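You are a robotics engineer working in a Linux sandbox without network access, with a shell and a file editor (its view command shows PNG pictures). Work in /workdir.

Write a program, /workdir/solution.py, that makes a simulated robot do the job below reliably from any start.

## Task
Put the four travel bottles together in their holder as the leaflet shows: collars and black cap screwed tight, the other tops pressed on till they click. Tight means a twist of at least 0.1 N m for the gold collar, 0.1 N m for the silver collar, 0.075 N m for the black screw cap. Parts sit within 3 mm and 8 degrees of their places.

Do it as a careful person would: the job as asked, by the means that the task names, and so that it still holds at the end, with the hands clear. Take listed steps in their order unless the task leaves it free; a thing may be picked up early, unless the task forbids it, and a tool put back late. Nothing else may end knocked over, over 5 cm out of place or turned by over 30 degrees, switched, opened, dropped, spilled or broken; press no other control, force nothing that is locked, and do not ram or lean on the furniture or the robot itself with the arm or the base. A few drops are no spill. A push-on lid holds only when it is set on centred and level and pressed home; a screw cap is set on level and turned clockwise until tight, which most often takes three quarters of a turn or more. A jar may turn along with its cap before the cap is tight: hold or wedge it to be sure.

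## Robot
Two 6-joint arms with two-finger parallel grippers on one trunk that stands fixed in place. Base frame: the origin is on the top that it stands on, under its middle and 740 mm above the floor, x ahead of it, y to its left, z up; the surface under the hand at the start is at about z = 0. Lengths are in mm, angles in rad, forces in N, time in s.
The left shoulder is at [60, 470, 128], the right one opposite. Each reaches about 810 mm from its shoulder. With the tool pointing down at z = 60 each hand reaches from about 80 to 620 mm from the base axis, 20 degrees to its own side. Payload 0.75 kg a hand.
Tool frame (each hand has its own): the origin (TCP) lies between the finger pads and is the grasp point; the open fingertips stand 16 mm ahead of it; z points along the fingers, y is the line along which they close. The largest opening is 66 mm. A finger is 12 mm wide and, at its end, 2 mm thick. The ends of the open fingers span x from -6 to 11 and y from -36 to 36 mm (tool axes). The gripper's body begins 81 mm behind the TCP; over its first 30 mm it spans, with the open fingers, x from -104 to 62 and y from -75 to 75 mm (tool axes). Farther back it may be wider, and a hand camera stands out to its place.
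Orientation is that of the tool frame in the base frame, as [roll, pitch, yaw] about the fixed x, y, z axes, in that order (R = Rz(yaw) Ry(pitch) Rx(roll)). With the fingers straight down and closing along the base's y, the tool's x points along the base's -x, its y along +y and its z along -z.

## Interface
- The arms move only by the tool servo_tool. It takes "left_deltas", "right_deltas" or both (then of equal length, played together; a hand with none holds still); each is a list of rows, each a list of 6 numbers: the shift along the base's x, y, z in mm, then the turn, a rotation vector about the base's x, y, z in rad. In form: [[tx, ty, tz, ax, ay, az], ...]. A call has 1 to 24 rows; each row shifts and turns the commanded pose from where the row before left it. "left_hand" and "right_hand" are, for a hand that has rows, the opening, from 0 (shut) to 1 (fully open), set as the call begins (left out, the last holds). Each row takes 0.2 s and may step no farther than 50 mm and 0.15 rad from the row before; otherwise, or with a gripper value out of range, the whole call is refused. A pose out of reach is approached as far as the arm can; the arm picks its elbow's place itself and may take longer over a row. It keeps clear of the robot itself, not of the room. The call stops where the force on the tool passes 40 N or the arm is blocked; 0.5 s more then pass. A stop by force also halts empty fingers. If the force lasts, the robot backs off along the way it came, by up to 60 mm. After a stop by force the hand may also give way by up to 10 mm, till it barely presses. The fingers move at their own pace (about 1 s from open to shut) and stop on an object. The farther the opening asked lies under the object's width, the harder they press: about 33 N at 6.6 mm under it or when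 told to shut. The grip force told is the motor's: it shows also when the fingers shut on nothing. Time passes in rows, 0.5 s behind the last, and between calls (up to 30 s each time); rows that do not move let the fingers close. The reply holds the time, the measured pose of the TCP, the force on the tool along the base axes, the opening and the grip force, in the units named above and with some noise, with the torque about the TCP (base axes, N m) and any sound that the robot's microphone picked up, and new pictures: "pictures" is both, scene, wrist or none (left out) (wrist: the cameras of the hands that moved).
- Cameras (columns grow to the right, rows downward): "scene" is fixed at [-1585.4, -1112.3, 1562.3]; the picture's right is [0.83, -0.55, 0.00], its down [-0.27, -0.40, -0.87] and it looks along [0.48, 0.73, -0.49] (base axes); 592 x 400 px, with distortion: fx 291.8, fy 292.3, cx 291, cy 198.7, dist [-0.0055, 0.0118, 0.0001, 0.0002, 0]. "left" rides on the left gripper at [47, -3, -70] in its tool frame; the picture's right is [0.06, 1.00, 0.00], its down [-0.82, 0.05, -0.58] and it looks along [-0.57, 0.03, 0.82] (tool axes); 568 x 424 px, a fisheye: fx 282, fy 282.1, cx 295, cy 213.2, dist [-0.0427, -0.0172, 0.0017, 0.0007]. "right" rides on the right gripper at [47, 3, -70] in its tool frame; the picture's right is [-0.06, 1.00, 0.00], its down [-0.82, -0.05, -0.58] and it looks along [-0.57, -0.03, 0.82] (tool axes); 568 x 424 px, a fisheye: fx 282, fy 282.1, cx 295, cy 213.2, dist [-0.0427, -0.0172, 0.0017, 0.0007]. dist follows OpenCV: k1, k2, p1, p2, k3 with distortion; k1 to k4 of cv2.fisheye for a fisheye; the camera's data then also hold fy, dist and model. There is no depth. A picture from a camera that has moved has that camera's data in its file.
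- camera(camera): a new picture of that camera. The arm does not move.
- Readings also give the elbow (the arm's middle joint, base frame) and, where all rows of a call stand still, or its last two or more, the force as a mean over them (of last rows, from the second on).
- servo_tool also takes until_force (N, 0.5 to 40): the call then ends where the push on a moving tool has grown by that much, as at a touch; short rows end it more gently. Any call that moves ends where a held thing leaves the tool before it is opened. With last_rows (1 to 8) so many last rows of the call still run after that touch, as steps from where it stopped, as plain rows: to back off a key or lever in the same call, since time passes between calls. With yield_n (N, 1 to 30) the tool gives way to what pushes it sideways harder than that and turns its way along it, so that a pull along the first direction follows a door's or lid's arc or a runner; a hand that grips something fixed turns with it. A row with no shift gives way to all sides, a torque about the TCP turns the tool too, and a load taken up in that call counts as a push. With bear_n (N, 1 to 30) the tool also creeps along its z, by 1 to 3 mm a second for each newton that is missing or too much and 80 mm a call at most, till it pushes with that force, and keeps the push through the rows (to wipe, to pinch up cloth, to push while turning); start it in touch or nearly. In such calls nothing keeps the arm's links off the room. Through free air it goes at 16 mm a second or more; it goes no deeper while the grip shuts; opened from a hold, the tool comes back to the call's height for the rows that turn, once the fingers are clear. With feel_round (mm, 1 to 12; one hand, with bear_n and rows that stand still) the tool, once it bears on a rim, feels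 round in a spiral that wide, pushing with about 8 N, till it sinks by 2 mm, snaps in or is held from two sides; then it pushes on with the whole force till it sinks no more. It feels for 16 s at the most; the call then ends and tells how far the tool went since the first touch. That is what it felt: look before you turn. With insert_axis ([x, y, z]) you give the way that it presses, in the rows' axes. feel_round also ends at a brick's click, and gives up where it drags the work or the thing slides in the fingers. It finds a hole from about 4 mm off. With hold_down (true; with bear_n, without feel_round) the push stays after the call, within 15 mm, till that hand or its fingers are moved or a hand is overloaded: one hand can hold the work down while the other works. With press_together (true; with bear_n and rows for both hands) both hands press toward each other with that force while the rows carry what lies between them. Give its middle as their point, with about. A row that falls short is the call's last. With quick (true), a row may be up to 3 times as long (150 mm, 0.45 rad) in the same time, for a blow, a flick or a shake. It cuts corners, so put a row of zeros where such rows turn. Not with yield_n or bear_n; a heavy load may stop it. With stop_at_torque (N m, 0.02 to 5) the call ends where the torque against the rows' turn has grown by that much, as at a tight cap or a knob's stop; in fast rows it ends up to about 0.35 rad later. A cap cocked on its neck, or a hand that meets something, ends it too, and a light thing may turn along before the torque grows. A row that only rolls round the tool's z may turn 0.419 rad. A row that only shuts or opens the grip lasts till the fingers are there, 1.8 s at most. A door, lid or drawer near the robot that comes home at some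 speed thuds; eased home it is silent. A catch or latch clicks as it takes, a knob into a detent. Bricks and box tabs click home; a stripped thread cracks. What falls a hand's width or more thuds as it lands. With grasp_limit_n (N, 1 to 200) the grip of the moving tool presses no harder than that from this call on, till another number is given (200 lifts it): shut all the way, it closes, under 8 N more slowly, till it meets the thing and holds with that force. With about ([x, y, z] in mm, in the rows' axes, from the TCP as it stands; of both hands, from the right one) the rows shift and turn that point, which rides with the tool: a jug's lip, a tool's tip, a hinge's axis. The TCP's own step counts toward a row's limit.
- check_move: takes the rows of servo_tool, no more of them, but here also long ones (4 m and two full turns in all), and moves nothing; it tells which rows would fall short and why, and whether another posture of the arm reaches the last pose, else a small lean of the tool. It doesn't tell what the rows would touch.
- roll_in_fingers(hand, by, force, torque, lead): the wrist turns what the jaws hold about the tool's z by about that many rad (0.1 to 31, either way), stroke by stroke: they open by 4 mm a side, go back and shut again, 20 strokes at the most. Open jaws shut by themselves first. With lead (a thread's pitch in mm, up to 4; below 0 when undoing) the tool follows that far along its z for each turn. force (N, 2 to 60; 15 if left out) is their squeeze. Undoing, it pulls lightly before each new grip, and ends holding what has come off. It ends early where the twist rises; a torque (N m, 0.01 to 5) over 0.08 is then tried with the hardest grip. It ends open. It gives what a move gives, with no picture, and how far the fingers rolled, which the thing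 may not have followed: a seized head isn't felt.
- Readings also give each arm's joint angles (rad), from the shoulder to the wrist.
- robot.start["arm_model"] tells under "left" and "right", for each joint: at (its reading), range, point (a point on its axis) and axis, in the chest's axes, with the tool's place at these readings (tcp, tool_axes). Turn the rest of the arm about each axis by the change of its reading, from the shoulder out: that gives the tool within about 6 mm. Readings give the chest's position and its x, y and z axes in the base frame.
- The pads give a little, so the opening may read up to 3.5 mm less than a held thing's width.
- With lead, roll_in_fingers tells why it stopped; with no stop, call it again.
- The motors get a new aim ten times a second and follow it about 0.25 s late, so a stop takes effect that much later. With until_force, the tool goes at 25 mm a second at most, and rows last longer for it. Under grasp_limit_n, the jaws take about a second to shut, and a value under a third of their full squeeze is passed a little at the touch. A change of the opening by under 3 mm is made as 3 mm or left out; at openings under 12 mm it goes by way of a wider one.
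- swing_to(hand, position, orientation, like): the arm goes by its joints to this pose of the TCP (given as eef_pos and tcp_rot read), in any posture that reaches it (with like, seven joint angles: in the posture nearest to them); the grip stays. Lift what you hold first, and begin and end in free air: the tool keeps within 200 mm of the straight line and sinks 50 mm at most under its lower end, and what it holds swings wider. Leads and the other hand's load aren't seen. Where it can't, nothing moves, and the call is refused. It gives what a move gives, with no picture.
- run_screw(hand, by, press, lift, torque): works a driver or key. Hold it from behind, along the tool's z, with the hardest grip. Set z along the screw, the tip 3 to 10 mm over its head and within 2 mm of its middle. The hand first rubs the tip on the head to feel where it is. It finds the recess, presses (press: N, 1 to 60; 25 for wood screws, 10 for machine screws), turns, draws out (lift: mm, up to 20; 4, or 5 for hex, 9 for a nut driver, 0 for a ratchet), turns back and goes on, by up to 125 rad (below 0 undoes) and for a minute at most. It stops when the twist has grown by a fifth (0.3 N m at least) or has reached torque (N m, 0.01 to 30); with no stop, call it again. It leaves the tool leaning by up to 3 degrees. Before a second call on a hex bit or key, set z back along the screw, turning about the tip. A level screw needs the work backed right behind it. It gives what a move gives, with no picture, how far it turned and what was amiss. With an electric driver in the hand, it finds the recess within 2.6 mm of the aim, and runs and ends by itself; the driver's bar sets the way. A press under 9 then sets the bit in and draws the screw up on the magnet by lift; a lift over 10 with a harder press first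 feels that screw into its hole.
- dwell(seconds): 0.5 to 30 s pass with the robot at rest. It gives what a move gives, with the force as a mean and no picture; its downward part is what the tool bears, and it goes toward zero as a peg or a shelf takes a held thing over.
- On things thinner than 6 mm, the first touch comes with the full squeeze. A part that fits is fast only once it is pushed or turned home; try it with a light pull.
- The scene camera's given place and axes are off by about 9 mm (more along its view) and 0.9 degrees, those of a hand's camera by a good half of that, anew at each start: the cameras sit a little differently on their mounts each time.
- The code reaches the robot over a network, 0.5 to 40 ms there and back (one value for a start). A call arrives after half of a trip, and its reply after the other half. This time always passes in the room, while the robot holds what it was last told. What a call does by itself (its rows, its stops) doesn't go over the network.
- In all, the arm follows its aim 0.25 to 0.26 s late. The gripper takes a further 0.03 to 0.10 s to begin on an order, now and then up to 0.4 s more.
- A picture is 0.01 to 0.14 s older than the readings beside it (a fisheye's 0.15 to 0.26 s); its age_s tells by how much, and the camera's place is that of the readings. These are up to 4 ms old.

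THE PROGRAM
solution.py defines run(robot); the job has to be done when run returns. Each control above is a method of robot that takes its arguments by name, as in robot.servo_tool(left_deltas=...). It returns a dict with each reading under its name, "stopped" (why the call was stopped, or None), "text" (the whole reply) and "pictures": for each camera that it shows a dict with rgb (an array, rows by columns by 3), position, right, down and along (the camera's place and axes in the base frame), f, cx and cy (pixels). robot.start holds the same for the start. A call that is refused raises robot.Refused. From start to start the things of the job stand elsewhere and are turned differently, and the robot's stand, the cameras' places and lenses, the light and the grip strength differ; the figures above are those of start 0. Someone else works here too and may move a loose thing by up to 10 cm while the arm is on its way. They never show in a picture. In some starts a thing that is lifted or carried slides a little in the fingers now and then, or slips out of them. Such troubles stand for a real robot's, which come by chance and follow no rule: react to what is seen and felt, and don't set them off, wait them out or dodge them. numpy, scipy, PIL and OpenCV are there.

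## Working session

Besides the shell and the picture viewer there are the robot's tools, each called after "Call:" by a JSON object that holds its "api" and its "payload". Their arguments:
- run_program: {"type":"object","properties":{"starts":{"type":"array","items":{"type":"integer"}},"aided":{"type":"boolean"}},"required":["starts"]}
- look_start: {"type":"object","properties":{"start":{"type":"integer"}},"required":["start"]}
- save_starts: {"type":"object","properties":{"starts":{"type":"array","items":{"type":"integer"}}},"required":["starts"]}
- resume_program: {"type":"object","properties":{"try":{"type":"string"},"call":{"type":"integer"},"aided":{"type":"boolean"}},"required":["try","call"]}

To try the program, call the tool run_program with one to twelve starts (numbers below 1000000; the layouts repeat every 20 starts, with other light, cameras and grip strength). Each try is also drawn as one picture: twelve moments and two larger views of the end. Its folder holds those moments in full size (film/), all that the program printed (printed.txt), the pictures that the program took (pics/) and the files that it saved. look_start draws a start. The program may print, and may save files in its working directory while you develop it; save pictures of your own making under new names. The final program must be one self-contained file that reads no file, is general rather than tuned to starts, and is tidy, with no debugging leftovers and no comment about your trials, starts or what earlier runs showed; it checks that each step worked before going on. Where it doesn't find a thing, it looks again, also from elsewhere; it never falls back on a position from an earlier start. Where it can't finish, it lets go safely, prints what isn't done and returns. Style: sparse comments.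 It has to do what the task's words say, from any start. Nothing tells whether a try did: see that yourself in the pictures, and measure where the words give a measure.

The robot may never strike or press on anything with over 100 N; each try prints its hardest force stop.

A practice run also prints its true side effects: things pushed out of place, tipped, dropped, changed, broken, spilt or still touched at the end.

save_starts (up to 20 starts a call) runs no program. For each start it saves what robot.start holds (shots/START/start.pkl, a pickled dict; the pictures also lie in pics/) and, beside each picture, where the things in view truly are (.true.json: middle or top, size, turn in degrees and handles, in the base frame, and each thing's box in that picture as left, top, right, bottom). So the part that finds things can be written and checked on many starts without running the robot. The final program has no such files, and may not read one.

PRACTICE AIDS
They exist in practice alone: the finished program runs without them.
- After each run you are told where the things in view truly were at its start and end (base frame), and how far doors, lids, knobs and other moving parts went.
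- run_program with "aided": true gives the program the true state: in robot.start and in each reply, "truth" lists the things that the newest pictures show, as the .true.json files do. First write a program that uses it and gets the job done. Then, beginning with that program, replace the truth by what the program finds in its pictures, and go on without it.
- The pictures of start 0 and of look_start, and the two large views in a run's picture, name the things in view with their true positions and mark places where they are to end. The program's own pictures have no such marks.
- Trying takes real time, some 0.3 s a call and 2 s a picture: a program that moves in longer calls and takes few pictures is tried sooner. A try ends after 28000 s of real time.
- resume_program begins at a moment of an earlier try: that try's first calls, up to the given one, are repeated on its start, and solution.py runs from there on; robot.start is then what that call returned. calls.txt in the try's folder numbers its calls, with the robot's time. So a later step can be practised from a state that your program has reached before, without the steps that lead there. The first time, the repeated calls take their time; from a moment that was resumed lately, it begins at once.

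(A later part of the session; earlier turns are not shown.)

```bash
cd /workdir && cat src/j_handle.py src/h_desk.py src/g_hand.py
```

```text
# ---------------------------------------------------------------- handling one part

PECKS = (0, 0), (0, 0), (1, 0), (-1, 0), (0, 1), (0, -1), (2, 0), (-2, 0), (0, 2), (0, -2), (3, 0), (-3, 0)
FULL_TURN, TIGHT = 10., .1


class Handler(Planner):
    grip = None

    def leeways(self, part):
        """How far the part may have moved unnoticed: likely, and at most."""
        if part.hand:
            doubt = part.doubt(part.T, (2, .3, 2), (.7, 6, 3 * part.square), PAD)
        elif part.on is self.sight.holder:
            doubt = spread((.7, .7, .3), (1.2, 1.2, 2))
        elif part.on is self.sight.rack:
            doubt = part.doubt(part.T, (1, 1, 2), (1, 1, 0))
        elif part.on:
            return [spread((.2, .2, 1.5), 0)]
        else:
            doubt = part.doubt(part.T, (2, 2, .2), (0, 0, 5 * (part.square or part.stance == LYING)))
        return doubt, 9 * doubt

    def observe(self, view, *focus):
        """Updates the scene from the view; tells which of the parts in focus were seen."""
        sight, image, eye = self.sight, view.image(), self.scene.camera(view)[0][:3, 3]
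        if view.openings[view.h] > STROKE - .5:
            sight.track(view, self.scene.jaws[view.h], image)
        for body in (sight.holder, sight.rack):
            if body.T is not None and norm(body.T[:3, 3] - eye) < 330:
                sight.track(view, body, image)
        return [any(sight.track(view, part, image, leeway, least).taken
                    for leeway, least in zip(self.leeways(part), (.5, .6))) for part in focus]

    def stack(self, step):
        """The step's bottle and what is on it."""
        return [p for p in self.parts.values() if p.on and (step.bottle or step.name) in (p.name, p.on.name)]

    def watch(self, step, view):
        """Observes the step's part along with what it goes onto; true if the part was seen."""
        part = self.parts[step.name]
        near = [p for p in self.stack(step) if p is not part and norm(p.middle - self.scene.camera(view)[0][:3, 3]) < 220]
        return self.observe(view, *near, part)[-1]

    def jostled(self, step):
        """A touched bottle may have shifted in its pocket."""
        bottle = self.parts[step.bottle or step.name]
        if bottle.on:
            self.sight.loosen(bottle, spread((.6, .6, 0), (0, 0, 1)))

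    def hover(self, hand, tool, least, opening):
        """The lowest posture above the tool pose that has room all round."""
        found = None
        for z in range(int(least), int(least) + 100, 12):
            q = self.scene.joints_for(hand.h, shifted(tool, z * UP))
            found = found if q is None else q
            if q is None or hand.gap_at(q, opening) > 11:
                break
        if found is None:
            raise Trouble('out of reach')
        return found

    def roomy(self, part, tool, most=18):
        """The widest opening, up to that much over the part's width, that leaves the fingers room."""
        widths = np.minimum(STROKE, self.grip.width + np.arange(most, 7, -10 / 3))
        return next((w for w in widths if self.room.gap(tool, w, [part], floor=6) > 3), widths[-1])

    def check_hold(self, hand):
        if not self.grip.holds(hand.opening, 1):
            raise Trouble('not in the fingers')

    def come_to(self, step, h, grip, spin, opening=None):
        """Brings the hand over the part, looking as it goes. Gives the hand, its goal, and whether the part showed."""
        part, hand, self.grip = self.parts[step.name], self.use(h), grip

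        def goal(z=0.):
            tool = part.T @ pose(rz(spin)) @ inv(grip.T)
            lowest = min(apply(tool, FINGER_POINTS * [1, side, 1] + [0, side * grip.width, 0])[:, 2].min() for side in (1, -1))
            return shifted(tool, (z + max(0, .5 - lowest)) * UP)

        planned, opening = goal(), opening or self.roomy(part, goal())
        hand.travel(self.hover(hand, planned, 30, opening), opening, look=True)
        for height in (part.height - grip.at + 9 if part.stance == UPRIGHT else part.width / 2 + 10, None):
            seen = self.watch(step, hand.view())
            if not seen and not height and part.on is not self.base(step):
                raise Lost(part)
            if norm(twist_to(planned, goal()) / [9, 9, 9, .25, .25, .25]) > 1:
                raise Trouble('not as it was')
            if height:
                hand.move(goal(height), look=True)
        return hand, goal, seen

    def take(self, step, h, grip, spin):
        part, (hand, goal, _) = self.parts[step.name], self.come_to(step, h, grip, spin)
        opening = hand.opening
        hand.ease(goal(), speed=.2)
        hand.settle(goal())
        if hand.miss(goal(), PAD)[2] > -4.5:
            hand.grip(0, 6)
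        if not grip.holds(hand.opening):
            hand.grip(opening)
            hand.rise(40)
            raise Lost(part) if part.on is self.base(step) and not self.in_place(step) else Trouble('missed')
        self.scene.put_in_hand(part, h, 0.)
        self.sight.loosen(part, part.doubt(part.T, (.3, 1.5, .3), (2, 1, 1), PAD))
        heights = (grip.at,) if abs(grip.T[1, 2]) > .5 else (grip.at - 10, grip.at + 10)
        self.scene.know(part, np.array([carry_over(z * part.T[:3, 2])[1] for z in heights]),
                        -np.array([apply(part.T, [0, 0, z])[1] for z in heights]), [.3] * len(heights))
        part.on = None
        return hand

    def release(self, part, hand):
        """Opens wide, since a thin wall can cling to a finger."""
        hand.push(0, 1)
        hand.grip(self.roomy(part, hand.tool, 48), 2)
        self.scene.let_go(part, 0.)

    def set_down(self, part, hand, T):
        def goal(z):
            return shifted(T @ inv(part.T), z * UP)

        hand.travel(self.hover(hand, goal(0), 20, hand.opening), look=True)
        self.check_hold(hand)
        self.observe(hand.view(), part)
        hand.move(goal(4))
        hand.ease(goal(0), free=False)
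        hand.push(4, 2)
        self.check_hold(hand)
        self.release(part, hand)
        self.scene.put(part, T, part.doubt(T, (3, 3, .2), (.2, .2, 4)))
        hand.rise(40, look=True)
        if not self.observe(hand.view(), part)[0]:
            raise Lost(part)

    def sunk(self, hand, goal, point=PAD):
        """Whether the held part gets below the goal, if need be with a light push."""
        if hand.miss(goal, point)[2] < 0:
            hand.push(5, 3)
        return hand.miss(goal, point)[2] >= 0

    def peck(self, step, hand, goal, gate, ahead, across):
        """Aims the held part a little aside and lowers it; false where it lands on the rim."""
        part, left = self.parts[step.name], unit(hand.tool[:3, 1] * [1, 1, 0])
        point, aside = apply(part.T, [0, 0, min(step.gates[0] - gate, self.grip.at)]), across * left + ahead * cross(left, UP)
        hand.ease(shifted(goal(gate + 4), aside), point, .2, look=True, free=False)
        self.check_hold(hand)
        self.watch(step, hand.view())
        hand.settle(shifted(goal(gate + 4), aside), point, .9, 2)
        hand.ease(shifted(goal(max(gate - 7, step.rest - 2)), aside), point, .1, free=False)
        self.jostled(step)
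        return self.sunk(hand, goal(max(gate - 4, step.rest + 3)), point)

    def insert(self, step, hand, spin):
        """Takes the held part down past each rim, to where it rests."""
        part = self.parts[step.name]

        def goal(z):
            return shifted(self.target(step) @ pose(rz(spin)) @ inv(part.T), z * UP)

        hand.travel(self.hover(hand, goal(0), step.gates[0] + 18, hand.opening), look=True)
        self.check_hold(hand)
        self.watch(step, hand.view())
        self.link.heard = ''
        if all(any(self.peck(step, hand, goal, gate, *aside) for aside in PECKS) for gate in step.gates):
            hand.rise(hand.miss(goal(step.rest - 2), PAD)[2], speed=.12, free=False)
            if self.sunk(hand, goal(step.rest + 2)) or self.sunk(hand, goal(step.rest + 5)):
                return
        hand.rise(hand.miss(goal(step.gates[0] + 15), PAD)[2], speed=.2, free=False)
        raise Trouble('will not go in')

    def press(self, hand, forces, travel):
        """Bears down harder and harder till the part clicks, or the hand has sunk that far."""
        lowest = hand.tool[2, 3] - travel
        for force in forces:
            if 'snap' in self.link.heard or hand.tool[2, 3] < lowest or not hand.push(force, 3):
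                break
        return 'snap' in self.link.heard

    def stroke(self, step, hand):
        """Turns the gripped part by small steps as far as the wrist goes; true once the twist shows that it is tight."""
        part, side, gripped = self.parts[step.name], SIDE[hand.h], hand.opening
        twists, over, line = part.twists, 0, hand.arm.q
        while side * hand.arm.q[5] < 2.7 and hand.opening > gripped - 1.5:
            running = np.median(twists) if len(twists) > 3 else .15
            roll = .06 if twists and twists[-1] > running + .06 else .2
            if not hand.push(4, 2, roll, line, still=0):
                break
            part.turned += roll
            twists.append(self.link.reply[hand.h + '_moment'][2])
            excess = twists[-1] - running - TIGHT
            over = over + 1 + (excess > .06) if excess > .01 else 0
            if over >= 4:
                hand.push(0, 1, -.05)
                part.stalls += 1
                return part.turned > .7 * FULL_TURN or part.stalls > 2
        return False

    def seat(self, step):
        """Notes the part as sitting on its place."""
        part, base = self.parts[step.name], self.base(step)
        turn = round(math.atan2(*(inv(base.T) @ part.T)[1::-1, 0]) / (math.pi / 2)) * math.pi / 2
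        above = 0 if part.fast else step.rest * max(0, 1 - part.turned / FULL_TURN)
        noise = spread((.6, .6, .1), (.2, .2, 2)) if part.square else spread((.3, .3, 1), (.5, .5, 0))
        self.scene.put_on(part, base, inv(base.T) @ self.target(step) @ pose(rz(turn), above * UP), noise)
        part.on = base

    def in_place(self, step):
        """Looks for the part on its place from the side."""
        view = self.look_at(self.parts[step.name].middle, np.arange(-90, 91, 30) * DEG)
        return bool(view) and self.watch(step, view)

    def leave(self, step, hand):
        """Lets go of the part on its place, and looks how it sits."""
        part = self.parts[step.name]
        if part.hand:
            self.release(part, hand)
        self.seat(step)
        self.jostled(step)
        hand.rise(35, look=True)
        if not (self.watch(step, hand.view()) or step.screwed or part.fast or self.in_place(step)):
            raise Lost(part)
# ---------------------------------------------------------------- looking round with both hands

# Tool stations for the right hand (mirrored for the left): x, y, z, heading, tilt.
NEAR = [(250, -110, 230, 25, 0), (300, -20, 210, 55, 15), (170, -60, 200, 0, 20), (140, -240, 220, 20, -12),
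        (260, -380, 220, 0, -5)]
OUTER = [(400, -430, 220, -15, 0), (470, -300, 220, 0, 10), (400, -130, 220, 10, 0), (270, -350, 220, 60, -15),
         (110, -290, 240, -10, -15), (50, -230, 220, -50, -15)]
CHANGES = (0, 0, 0, 0, 0), (25, -30, 30, 25, 0), (-15, -20, -25, -20, 5), (0, 0, 50, 0, 0)
PARKED = (250, -480, 260, 0, 0)


def station(h, x, y, z, heading, tilt):
    return ik(h, pose(tool_axes(SIDE[h] * heading * DEG, tilt * DEG), [x, SIDE[h] * y, z]))


def strain(q):
    """How awkward a posture is."""
    wrist = .25 * q[3] ** 2 + ramp(q[4], .7, .15) + .04 * q[5] ** 2
    return wrist + 3 * ramp(slack(q), .25, 0) ** 2 + 10 * ramp(base_gap(q), 30, -10)


class Desk:
    """Both hands. Only one works at a time, while the other is parked."""

    def __init__(self, robot):
        self.link = Link(robot)
        self.sight = Sight(self.link)
        self.scene, self.parts = self.sight.scene, self.sight.parts
        self.room = Room(self.scene)
        self.hands = {h: Hand(self.link, h, self.sight, self.room) for h in HANDS}
        self.active = 'left'

    def use(self, h):
        if h != self.active:
            self.hands[self.active].travel(station(self.active, *PARKED), STROKE)
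            self.active = h
        return self.hands[h]

    def survey(self, stations, change=0):
        """A picture from each station with each hand, drawn back where the station has no room."""
        views = []
        for h in (OTHER[self.active], self.active):
            hand = self.use(h)
            for x, *rest in np.add(stations, CHANGES[change % len(CHANGES)]):
                postures = [station(h, x - back, *rest) for back in (0, 40, 80, 120)]
                q = next((q for q in postures if slack(q) > 0 and hand.gap_at(q, STROKE) > 5), None)
                if q is not None:
                    hand.travel(q, STROKE, look=True)
                    views.append(hand.view())
        return views

    def look_at(self, point, headings, distance=130., slopes=(35, 50, 20)):
        """Takes a camera that far from the point, looking along one of the headings; None if neither can get there."""
        best = np.inf, None, None
        for h in HANDS:
            for heading in headings:
                for k, slope in enumerate(slopes):
                    for aside in (0, -20, 20):
                        sightline = tool_axes(heading, slope * DEG)[:, 2]
                        R = tool_axes(heading + aside * DEG, (slope - 25) * DEG)
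                        tool = pose(R, point - distance * sightline - R @ self.scene.mount(h)[:3, 3])
                        q = ik(h, tool)
                        if slack(q) > .05:
                            cost = strain(q) + self.hands[h].qualms(q) + .4 * k + .015 * abs(aside) + .7 * (h != self.active)
                            q = self.scene.joints_for(h, tool) if cost < best[0] else None
                            if q is not None and self.hands[h].gap_at(q, STROKE) > 12:
                                best = cost, h, q
        if best[1]:
            hand = self.use(best[1])
            hand.travel(best[2], STROKE, look=True)
            return hand.view()
# ---------------------------------------------------------------- one hand

PAD = np.array([0, 0, 10.])


def between(a, b, step=.04):
    n = int(abs(b - a).max() / step) + 1
    return [a + (b - a) * k / n for k in range(1, n + 1)]


class Hand:
    """Moves in the scene's true coordinates."""

    def __init__(self, link, h, sight, room):
        self.link, self.h, self.sight, self.scene, self.room = link, h, sight, sight.scene, room
        self.arm = Arm(link, h)
        self.bound_for, self.mishaps = self.arm.q, []

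    @property
    def tool(self):
        return self.scene.tool(self.h)[0]

    @property
    def opening(self):
        return self.link.opening(self.h)

    @property
    def held(self):
        return next((b for b in self.scene.bodies if b.hand == self.h and b.T is not None), None)

    def gap_at(self, q, opening):
        load = self.held and (self.held.shape, self.held.T)
        return min(self.room.gap(self.scene.tool(self.h, q)[0], opening, load=load), self.room.arm_gap(self.h, q))

    def qualms(self, q):
        """The cost of going back to a posture in which something went wrong."""
        return sum(3 * math.exp(-(norm(q - mishap) / .35) ** 2) for mishap in self.mishaps)

    def raised(self, q, by):
        """The posture that much higher, drawn in toward the shoulder as far as need be."""
        T = fk(self.h, q)
        inward = unit((shoulder(self.h) - T[:3, 3]) * [1, 1, 0])
        for back in (0, 25, 50, 80, -40, 120) if by else ():
            higher = ik(self.h, shifted(T, by * UP + back * inward))
            if slack(higher) > 0:
                return higher
        return q

    def route(self, goal, opening):
        start, best = self.arm.q, (-np.inf, None)
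        ends = [(fk(self.h, q)[:3, 3], .6 * self.gap_at(q, opening)) for q in (start, goal)]
        for detour, z in itertools.product(range(3), (0, 110, 160, 210, 270, 330)):
            a, b = (self.raised(q, max(0, z - p[2])) for q, (p, _) in zip((start, goal), ends))
            middle = (a + b) / 2
            if detour:
                middle[:5] = (middle[0], min(a[0], b[0]) - .3)[detour - 1], -.3, 1.7, 0, 1.5
            corners = [start, a, middle, b, goal]
            path = [q for u, v in zip(corners, corners[1:]) for q in between(u, v)]
            spare = 1.
            for q in path:
                here = fk(self.h, q)[:3, 3]
                wanted = min([16] + [gap + .15 * norm(here - p) for p, gap in ends])
                spare = min(spare, self.gap_at(q, opening) - wanted)
                if spare < min(best[0], 0):
                    break
            if spare > best[0]:
                best = spare, path
            if spare >= 0:
                break
        if best[0] < -10:
            raise Trouble('no clear way')
        return best[1]

    def travel(self, goal, opening=None, look=False):
        """Takes the joints to `goal` through free air."""
        self.bound_for = goal
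        path = self.route(goal, max(self.opening, opening or 0))
        if not self.arm.run(path, .75 if self.held else .95, opening=opening, pictures='wrist' if look else 'none'):
            raise Blocked('stopped on the way')

    def line_to(self, goal):
        start = self.tool
        twist = twist_to(start, goal)
        n = int(max(norm(twist[:3]) / 8, norm(twist[3:]) / .05)) + 1
        path = [self.scene.joints_for(self.h, nudged(start, twist * k / n)) for k in range(1, n + 1)]
        if any(q is None for q in path):
            raise Trouble('out of reach')
        return path

    def move(self, goal, speed=.35, look=False, **options):
        return self.arm.run(self.line_to(goal), speed, pictures='wrist' if look else 'none', **options)

    def rise(self, by, **options):
        while by > 10 and self.scene.joints_for(self.h, shifted(self.tool, by * UP)) is None:
            by -= 5
        return self.move(shifted(self.tool, by * UP), **options)

    def miss(self, goal, point):
        """The twist from the tool's pose to `goal`, about a point that rides with the tool."""
        return twist_to(self.tool @ pose(p=point), goal @ pose(p=point))

    def ease(self, goal, point=PAD, speed=.15, look=False, **options):
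        """A short move. The waist follows small steps poorly, so it keeps still where the wrist can stand in."""
        path = self.line_to(goal)
        J = carry_over(goal[:3, :3] @ point) @ jacobian(self.h, path[-1])
        weights = np.array([1, 1, 1, 20, 20, 20])
        step = np.r_[1, np.linalg.lstsq(J[:, 1:] * weights[:, None], -J[:, 0] * weights, rcond=None)[0]]
        if norm((J @ step)[3:]) * abs(path[-1][0] - self.arm.q[0]) < DEG:
            path = [q + step * (self.arm.q[0] - q[0]) for q in path]
        return self.arm.run(path, speed, pictures='wrist' if look else 'none', **options)

    def settle(self, goal, point=PAD, within=1., height=1.2, tries=6):
        for _ in range(tries):
            if self.arm.bearing:
                goal = shifted(goal, max(0, 1.5 - self.miss(goal, point)[2]) * UP)
            miss = self.miss(goal, point)
            there = norm(miss[:2]) < within and abs(miss[2]) < height and norm(miss[3:]) < 1.6 * DEG
            if there or self.link.reply['stopped'] or not self.ease(goal, point):
                break

    def push(self, force, rows=4, roll=0., line=None, **options):
        """Leads the joints by as much as it takes to bear down with that force, rolling the tool meanwhile.

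        With `line`, a posture, the tool keeps to the upright line and the lean that it has there.
        """
        arm = self.arm
        q = arm.q + [0, 0, 0, 0, 0, SIDE[self.h] * roll]
        if line is not None:
            T, kept = fk(self.h, q), fk(self.h, line)
            q = ik(self.h, pose(turn_onto(T[:3, 2], kept[:3, 2]) @ T[:3, :3], [*kept[:2, 3], T[2, 3]]))
        lead = jacobian(self.h, q)[2] * -force / 1000 / STIFFNESS
        aim = q - arm.sag(q) + lead + np.clip(2 * lead, -arm.play, arm.play)
        return arm.send([arm.aim + (aim - arm.aim) * k / rows for k in range(1, rows + 1)], **options)

    def view(self):
        """The picture that came with the last move, or a new one."""
        pictures = self.link.reply.get('pictures', {})
        picture = pictures.pop(self.h, None) or self.link.robot.camera(camera=self.h)['pictures'][self.h]
        return self.scene.view(self.h, picture)

    def grip(self, opening, rows=3):
        self.arm.send([], rows, opening)
```

```bash
cd /workdir && cat src/d_sight.py src/d_search.py src/b_things.py
```

```text
# A stance is the angle of a part's axis from the upright.
UPRIGHT, LYING, INVERTED, LEANING = 0, 90, 180, (20, 45, 70, 110)
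ROLLING = 'blue cap', 'black screw cap', 'red bulb', 'roller ball'


class Part(Body):
    """Its origin is the middle of its lower end, and its z points to its upper end."""

    def __init__(self, name, shape, stance):
        super().__init__(name, shape)
        self.usual, self.square = stance, name in POCKETS
        self.height, self.width = shape.high[2], 2 * shape.high[0]
        self.foot = 2 * shape.corners[shape.corners[:, 2] < .5, 0].max()
        self.home = None
        self.lose(None)

    def lose(self, T):
        self.hint = None if T is None else apply(T, self.shape.centre)
        self.T, self.hand, self.on, self.fast, self.sure, self.tries = None, None, None, False, False, 0
        self.twists, self.turned, self.stalls, self.pressed = [], 0., 0, False

    @property
    def stance(self):
        return UPRIGHT if self.T[2, 2] > .75 else INVERTED if self.T[2, 2] < -.75 else LYING

    @property
    def middle(self):
        return apply(self.T, self.shape.centre)

    @property
    def stances(self):
        """Those to look for, once it may have fallen."""
        return sorted((UPRIGHT, LYING, INVERTED), key=lambda s: s != self.usual) + list(LEANING if self.home else ())

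    def grounded(self, R, spot):
        return pose(R, np.r_[spot - (R @ self.shape.centre)[:2], -(self.shape.corners @ R[2]).min()])

    def resting(self, stance, spot, yaw, roll=0.):
        return self.grounded(rz(yaw) @ ry(stance * DEG) @ rz(roll), spot)

    def doubt(self, T, shift, turn, about=None):
        """Covariance of the pose, from deviations about the part's middle or another point."""
        A = carry_over(T[:3, 3] - (apply(T, self.shape.centre) if about is None else about))
        return A @ spread(shift, turn) @ A.T

    def guesses(self, stance, spot):
        tipped = stance not in (UPRIGHT, INVERTED)
        yaws = range(0, 360, 30) if tipped else range(0, 90, 18) if self.square else [0]
        rise, tilt = (4, 9) if stance in LEANING else (.2, .2)
        for yaw, roll in itertools.product(yaws, (0, 45) if tipped and self.square else [0]):
            T = self.resting(stance, spot, yaw * DEG, roll * DEG)
            yield T, self.doubt(T, (4, 4, rise), (tilt, tilt, 12 * (len(yaws) > 1)))


class Sight:
    """Finds things in the pictures and keeps the scene up to date."""

    def __init__(self, link):
        self.holder, self.rack, self.leaflet = Body('holder', HOLDER), Body('rack', RACK), Body('leaflet', LEAFLET)
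        self.parts = {name: Part(name, shape, LYING if name in (*ROLLING, *HANGS) else UPRIGHT)
                      for name, shape in SHAPES.items()}
        self.scene = Scene(link, [self.holder, self.rack, self.leaflet, *self.parts.values()])

    def track(self, view, body, image=None, leeway=None, least=.55):
        """Takes the body's place in this picture into the scene. It may have moved by `leeway` since last seen."""
        scene, image = self.scene, view.image() if image is None else image
        fit, moved = scene.fit(view, image, body), False
        if leeway is not None and fit.count and (fit.quality < .85 or fit.surprise > 40):
            loose = scene.fit(view, image, body, leeway)
            gain = loose.count * loose.quality / (fit.count * fit.quality + 1)
            if fit.surprise < 40:
                moved = loose.quality > fit.quality + .15 and gain > 1.15
            else:
                moved = loose.quality > fit.quality - .05 and loose.count > .7 * fit.count
            fit = loose if moved else fit
        fit.taken = fit.count >= 12 and fit.quality > least and fit.surprise < 40
        if fit.taken:
            if leeway is not None and (moved or scene.mismatch(view, body, fit) > 22):
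                self.loosen(body, leeway)
            scene.absorb(view, body, fit)
        return fit

    def loosen(self, body, noise):
        """The body may have moved, with all that is on it."""
        rows = np.zeros((len(self.scene.P), 6))
        for part in [body] + [p for p in self.parts.values() if p.on is body]:
            rows[part.at] = carry_over(part.T[:3, 3] - body.T[:3, 3])
        self.scene.P += rows @ noise @ rows.T

    def tell_ends(self, view, part):
        """Turns the part end for end if its outline, or the rim of its mouth, fits better so."""
        scene, image, scores = self.scene, view.image(), []
        poses = part.T, part.T @ pose(ry(math.pi), part.height * UP)
        if part.stance == LYING:
            poses = part.T, pose(p=part.middle) @ pose(rz(math.pi)) @ pose(p=-part.middle) @ part.T
        doubts = [part.doubt(T, (2, 2, .2), (0, 0, 3)) for T in poses]
        for part.T, doubt in zip(poses, doubts):
            fit = scene.fit(view, image, part, doubt)
            rim = part.shape.edges[fit.rows, 13] == RIM if fit.count else np.zeros(0, bool)
            scores.append(fit.quality + (fit.found[rim].mean() if rim.sum() > 12 else .42))
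        part.T = poses[0]
        if scores[1] > scores[0]:
            scene.put(part, poses[1], doubts[1])
            self.track(view, part, image)

    def calibrate(self, views):
        """Finds the holder, and from it each arm's errors. False unless both cameras have seen it well."""
        scene, holder, found = self.scene, self.holder, []
        for view in views:
            search = Search(scene, [view])
            score, T, scale = search.fixture(holder, (.92, 1, 1.08))
            if score > .2:
                camera = search.cameras[0]
                T = shifted(T, (camera[:3, 3] - T[:3, 3] - 26 * UP) * (1 - 1 / scale))
                fit = Fit(view.lens, view.image(), HOLDER, inv(camera) @ T, spread(5, 3), scene.others(view))
                if fit.quality > .65 and fit.count > 120:
                    found.append((view, fit, (camera @ fit.T)[:2, 3]))
        spot = np.median([f[2] for f in found] or [(0, 0)], 0)
        found = [f for f in found if norm(f[2] - spot) < 90]
        if any(sum(f[0].h == h for f in found) < 2 for h in HANDS):
            return False
        scene.put(holder, pose(p=[*spot, 0]), spread((50, 50, 0), (0, 0, 5)))
        for h in HANDS:
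            for view in [v for v in views if v.h == h][:3]:
                self.track(view, scene.jaws[h])
        prior = scene.P.copy()
        for view, fit, _ in found:
            soft = np.linalg.inv(np.eye(6) + fit.information @ spread(1, 1.5))
            fit.information, fit.pull = soft @ fit.information, soft @ fit.pull
            scene.absorb(view, holder, fit)
        for _ in range(2):
            fits = [(view, scene.fit(view, view.image(), holder, spread(1, .3))) for view in views]
            scene.P = prior.copy()
            for view, fit in fits:
                if fit.quality > .6 and fit.count > 60:
                    scene.absorb(view, holder, fit)
        return True

    def find_rack(self, views):
        score, T, _ = Search(self.scene, views).fixture(self.rack)
        if score > .3:
            self.scene.put(self.rack, T, spread((4, 4, 0), (0, 0, 2)))
            if sum(self.track(view, self.rack).taken for view in self.nearest(views, T[:3, 3], 8)) < 2:
                self.rack.T = None
        return self.rack.T is not None

    def find_leaflet(self, views):
        score, T, _ = Search(self.scene, views).fixture(self.leaflet)
        if score > .3:
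            self.scene.put(self.leaflet, T, spread(0, 0))
        return self.leaflet.T is not None

    def nearest(self, views, point, n):
        ranked = []
        for view in views:
            P = apply(inv(self.scene.camera(view)[0]), point)
            hidden = any(crossings(shape, T, P[None], 2.)[0] < .6 for shape, T in self.scene.others(view))
            if view.lens.shows(view.lens.project(P), 15) and not hidden:
                ranked.append((norm(P) / unit(P)[2] ** .5, view))
        return [view for _, view in sorted(ranked, key=lambda r: r[0])[:n]]

    def try_poses(self, part, views, guesses):
        """How well the part fits in the best of these poses at one spot, and the scene as it would then be."""
        scene, memo, ranked = self.scene, self.scene.memo(), []
        views, best = self.nearest(views, apply(guesses[0][0], part.shape.centre), 4), (0., None)
        images = [view.image() for view in views]
        for T, noise in guesses if views else ():
            scene.put(part, T, noise)
            fit = scene.fit(views[0], images[0], part)
            ranked.append((fit.count and fit.quality + .3 * fit.filled - .002 * fit.surprise, T, noise))
        for _, T, noise in sorted(ranked, key=lambda r: -r[0])[:3]:
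            scene.restore(memo)
            scene.put(part, T, noise)
            fits = [self.track(view, part, image, least=.4) for view, image in zip(views, images)]
            score = sum(f.count ** .5 * f.quality * ramp(f.filled, .2, .6) * math.exp(-f.surprise / 100)
                        for f in fits if f.count) / (1 + sum(f.count ** .5 for f in fits))
            if score > best[0]:
                best = score, scene.memo()
        scene.restore(memo)
        return best

    def is_there(self, part, views):
        """Whether a loose part still shows where it was."""
        return self.try_poses(part, views, [(part.T, part.doubt(part.T, (2, 2, .2), (.2, .2, 4)))])[0] > .6

    def candidates(self, part, search, stances):
        """Groups of poses to try, each with what the part would stand on, and how unlikely that is."""
        for y in HOLES if part.name in HANGS else ():
            T = self.rack.T @ pose(p=(0, y, RACK.high[2] - HANGS[part.name]))
            yield [(T, part.doubt(T, (2, 2, .5), (1, 1, 0)))], self.rack, 0
        if part.home:
            T, base = part.home
            yield [(T, part.doubt(T, (1, 1, 2), (1, 1, 0)))], base, 0
        leaflet = [] if self.leaflet.T is None else [(LEAFLET, self.leaflet.T)]
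        for stance, level in itertools.product(stances, (0, HOLDER.high[2])[:1 + bool(part.home)]):
            z = level + apply(part.resting(stance, (0, 0), 0), part.shape.centre)[2]
            spots = search.spots(part, z, part.width)
            for strength, spot in spots[:16 if stance == part.usual else 2 if stance in LEANING else 6]:
                borne = not level or HOLDER.distance(apply(inv(self.holder.T), [[*spot, 20]]))[0] < 2
                if strength > .35 * spots[0][0] and borne and distance_to(np.array([[*spot, z]]), leaflet, 12)[0] == 12:
                    guesses = [(shifted(T, level * UP), doubt) for T, doubt in part.guesses(stance, spot)]
                    yield guesses, None, .12 * (stance == INVERTED) + .08 * (stance in LEANING)

    def find(self, part, search, stances, least):
        """Puts the part where it fits best, if that is good enough; else notes that spot as worth a closer look."""
        best = .4, 0., None, None
        for guesses, on, penalty in self.candidates(part, search, stances):
            score, memo = self.try_poses(part, search.views, guesses)
            if score - penalty > best[0]:
                best, part.hint = (score - penalty, score, memo, on), apply(guesses[0][0], part.shape.centre)
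            if best[0] > .85:
                break
        _, score, memo, on = best
        if score > least - .08 * part.square:
            self.scene.restore(memo)
            part.on = on
            search.exclude(part)
        return part.T is not None
# ---------------------------------------------------------------- finding things

CELL = 3.
GRID = np.dstack(np.meshgrid(np.arange(-45, 720, CELL), np.arange(-600, 600, CELL), indexing='ij')).astype(np.float32)


def main_look(shape):
    return LOOK_NAMES[int(np.median(shape.edges[:, 14]))]


class Search:
    """Lays the views over one another on a level plane, leaving out what known things cover."""

    def __init__(self, scene, views):
        self.scene, self.views = scene, views
        self.cameras = [scene.camera(view)[0] for view in views]
        self.rays = {view.h: view.lens.rays(3) for view in views}
        self.free = []
        for view, camera in zip(views, self.cameras):
            self.free.append(np.ones(self.rays[view.h].shape[:2], np.uint8))
            for shape, T in scene.others(view) + [(shape, inv(camera) @ T) for shape, T in STANDING]:
                self.cover(len(self.free) - 1, shape, T)

    def cover(self, i, shape, T):
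        rays = self.rays[self.views[i].h]
        self.free[i] &= np.isinf(crossings(shape, T, rays.reshape(-1, 3), 3.)).reshape(rays.shape[:2])

    def exclude(self, body):
        for i, camera in enumerate(self.cameras):
            self.cover(i, body.shape, inv(camera) @ body.T)

    def layers(self, z):
        for view, camera, free in zip(self.views, self.cameras, self.free):
            into = inv(camera).astype(np.float32)
            P = GRID @ into[:3, :2].T + (into[:3, 2] * np.float32(z) + into[:3, 3])
            uv = view.lens.project(P)
            weight = view.lens.shows(uv) * sample(free, uv / 3, cv2.INTER_NEAREST) * (norm(P) / 300) ** -3
            yield to_hsv(sample(view.rgb, uv) / view.grey), weight

    def evidence(self, z, look, rule=None):
        """How much each cell looks like `look`, and how well it is seen."""
        total, seen = 0, 0
        for hsv, weight in self.layers(z):
            like = likeness(hsv, LOOKS[look])
            if rule:
                like = like * rule(hsv[..., 2], like * weight)
            total, seen = total + like * weight, seen + weight
        return total / (seen + .02), seen / (seen + .05)

    def fixture(self, body, scales=(1.,)):
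        """The best match of the body's plan view: score, pose, scale."""
        z, look, rectangles = PLANS[body.name]
        like, seen = self.evidence(z, look, brightest if look == 'wood' else lambda v, _: ramp(v, 1.05, 1.2))
        field, best = ((2 * like - 1) * seen).astype(np.float32), (-np.inf,)
        x, y = np.meshgrid(np.arange(-70, 71, CELL), np.arange(-240, 241, CELL), indexing='ij')
        for yaw in np.arange(-10, 11, 2) * DEG:
            for scale in scales:
                u, v = (x * math.cos(yaw) + y * math.sin(yaw)) / scale, (y * math.cos(yaw) - x * math.sin(yaw)) / scale
                plan = np.zeros(x.shape, np.float32)
                for cx, cy, hx, hy, weight in rectangles:
                    plan[(abs(u - cx) < hx) & (abs(v - cy) < hy)] = weight
                score = cv2.filter2D(field, -1, plan / abs(plan).sum(), borderType=cv2.BORDER_CONSTANT)
                if score.max() > best[0]:
                    spot = GRID[np.unravel_index(score.argmax(), score.shape)]
                    best = score.max(), pose(rz(yaw), [*spot, 0]), scale
        return best

    def spots(self, part, z, size):
        """Places that look like the part, the likeliest first."""
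        look = main_look(part.shape)
        rules = {'white': lambda v, _: ramp(against_ground(v), 1.03, 1.12),
                 'silver': lambda v, _: ramp(abs(against_ground(v) - 1), .1, .25)}
        like = self.evidence(z, look, rules.get(look))[0].astype(np.float32)
        near, far = (cv2.GaussianBlur(like, (0, 0), k * size / CELL) for k in (.3, 1.))
        score = near - far
        peaks = np.argwhere((score == cv2.dilate(score, np.ones((7, 7)))) & (score > .06))
        return sorted(((score[i, j], GRID[i, j]) for i, j in peaks), key=lambda p: -p[0])


def brightest(v, weight):
    strong = weight > .1 * weight.max()
    return ramp(v / np.percentile(v[strong], 80), .65, .8) if strong.any() else 0


def against_ground(v):
    return v * 128 / np.maximum(cv2.medianBlur(np.clip(v * 128, 0, 255).astype(np.uint8), 19), 1)
FINGERS = {side: finger(side) for side in (1, -1)}
JAWS = open_jaws(JAW_EDGES)
WRIST_PARTS = Shape(box((-30, 45), (-75, 75), (-112, -80)), box((-104, 62), (-28, 28), (-150, -81)),
                    box((-35, 35), (-35, 35), (-215, -112)), box((30, 66), (-22, 22), (-90, -64)))

POCKETS = {'spray bottle': (90, 19), 'dropper bottle': (25, 16), 'roller bottle': (-33, 13),
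           'dabber bottle': (-90, 17)}
HOLES = 67.5, 22.5, -22.5, -67.5
HANGS = {'spray pump': 61.5, 'pipette': 57.5, 'glass stopper': 42}


def holder_shape(hx=32, hy=125, top=26, pockets=POCKETS.values()):
    return Shape(box((-hx, hx), (-hy, hy), (0, top), 'wood'),
                 *[box((-11, 11), (s * hy, s * (hy + 22)), (0, 3)) for s in (1, -1)],
                 rims=[opening(square(y, half, top - 1.4), UP, 'wood', .7) for y, half in pockets])


def rack_shape(hx=16, hy=99, top=70, beam=20, post=8, foot=4.3, fx=24.9, hole=4.6):
    return Shape(box((-hx, hx), (-hy, hy), (top - beam, top), 'wood'), box((-fx, fx), (-hy, hy), (0, foot), 'wood'),
                 *[box((-hx, hx), (s * (hy - post), s * hy), (foot, top - beam), 'wood') for s in (1, -1)],
                 *[box((-11, 11), (s * hy, s * (hy + 22)), (0, 3)) for s in (1, -1)],
                 rims=[opening(ring(top, hole) + [0, -22.5, 0], UP, 'wood')])


HOLDER, RACK = holder_shape(), rack_shape()
LEAFLET = Shape(Solid([(x, y, z) for y in (-210, 210) for x, z in ((0, 0), (193, 265), (193, 0))]))
STANDING = [(Shape(turned(None, (0, 55), (900, 55), n=12)), np.eye(4))] + [
    (Shape(turned(None, (0, 100), (25, 100), n=12), turned(None, (25, 65), (170, 65), n=12)),
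     pose(p=shoulder(h) * [1, 1, 0])) for h in HANDS]
# The wall behind the holder, and the strip along it where other things stand; in the holder's frame.
BACKGROUND = Shape(box((345, 420), (-900, 900), (0, 130)), box((400, 500), (-900, 900), (0, 900)))

# Plan views for the search: height, look, and rectangles (x, y, half x, half y, weight).
PLANS = {
    'holder': (26, 'wood', [(0, 0, 42, 135, -.5), (0, 0, 32, 125, 1)] + [(0, y, a, a, -1.5) for y, a in POCKETS.values()]),
    'rack': (70, 'wood', [(8, 0, 24, 110, -.8), (0, 0, 16, 99, 1), (0, 0, 7, 80, .2)]),
    'leaflet': (0, 'white', [(-5, 0, 25, 235, -1), (10, 0, 10, 210, 1.5)])}

SHAPES = {
    'spray bottle': bottle('blue', 18, 5.8, 55.8, 60, 15.2, 9.6, 74),
    'dropper bottle': bottle('green', 15, 4.8, 49.7, 54, 12.2, 8.1, 68),
    'roller bottle': bottle('orange', 12, 3.8, 55.7, 60, 9.2, 7.1, 74),
    'dabber bottle': bottle('magenta', 16, 5.2, 35.7, 40, 13.2, 8.1, 54),
    'blue cap': Shape(turned('blue', (0, 16.85), (45.5, 16.85), (46.1, 16.2)), rims=[opening(ring(0, 14), -UP, 'blue')]),
    'gold collar': Shape(turned('gold', (0, 16.5), (1.8, 16.5)), turned('gold', (1.8, 13.6), (12.8, 13.6), (14.3, 12.5)),
                         rims=[opening(ring(14.3, 6.45), UP, 'gold', .15)]),
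    'red bulb': Shape(turned('red', (0, 8.2), (21, 9), (26, 8.7), (30.5, 7.3), (33.3, 4)),
                      rims=[opening(ring(0, 4.3), -UP, 'red')]),
    'black screw cap': Shape(turned('black', (0, 11), (29.2, 11), (30, 10.2)), rims=[opening(ring(0, 7.7), -UP, 'silver')]),
    'silver collar': Shape(turned('silver', (0, 12), (12.8, 12), (14.3, 11.2), slop=.3),
                           rims=[opening(ring(14.3, 4.6), UP, 'silver', .15)]),
    'spray head': Shape(turned('black', (0, 7), (13.3, 7), (13.9, 6.4))),
    'roller ball': Shape(turned('white', (0, 3.2), (1, 3.9), (8, 3.9), slop=.3),
                         turned('white', (8, 6.9), (16, 6.9), (19.7, 5.2), slop=.3),
                         turned('silver', (19.7, 4), (22, 2.8), (23, 1), slop=.5)),
    'spray pump': Shape(turned('white', (0, 1.55), (54, 1.55), n=12), turned(None, (54, 4), (61.5, 4)),
                        turned('white', (61.5, 9), (63, 9)), turned('white', (63, 6.05), (76.4, 6.05)),
                        turned('white', (76.4, 2), (85.3, 2), n=12)),
    'pipette': Shape(turned('white', (0, 1), (8, 3.4), (57.5, 3.4), n=12), turned('white', (57.5, 7.5), (59, 7.5)),
                     turned('white', (59, 4.1), (72.7, 4.1), (73.4, 3.4))),
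    'glass stopper': Shape(turned('pink', (0, 1.5), (34, 1.5), n=12), turned(None, (34, 4), (42, 4)),
                           turned('pink', (42, 7), (46.6, 8.7), (59, 8.6), (72.2, 2.1)))}
```

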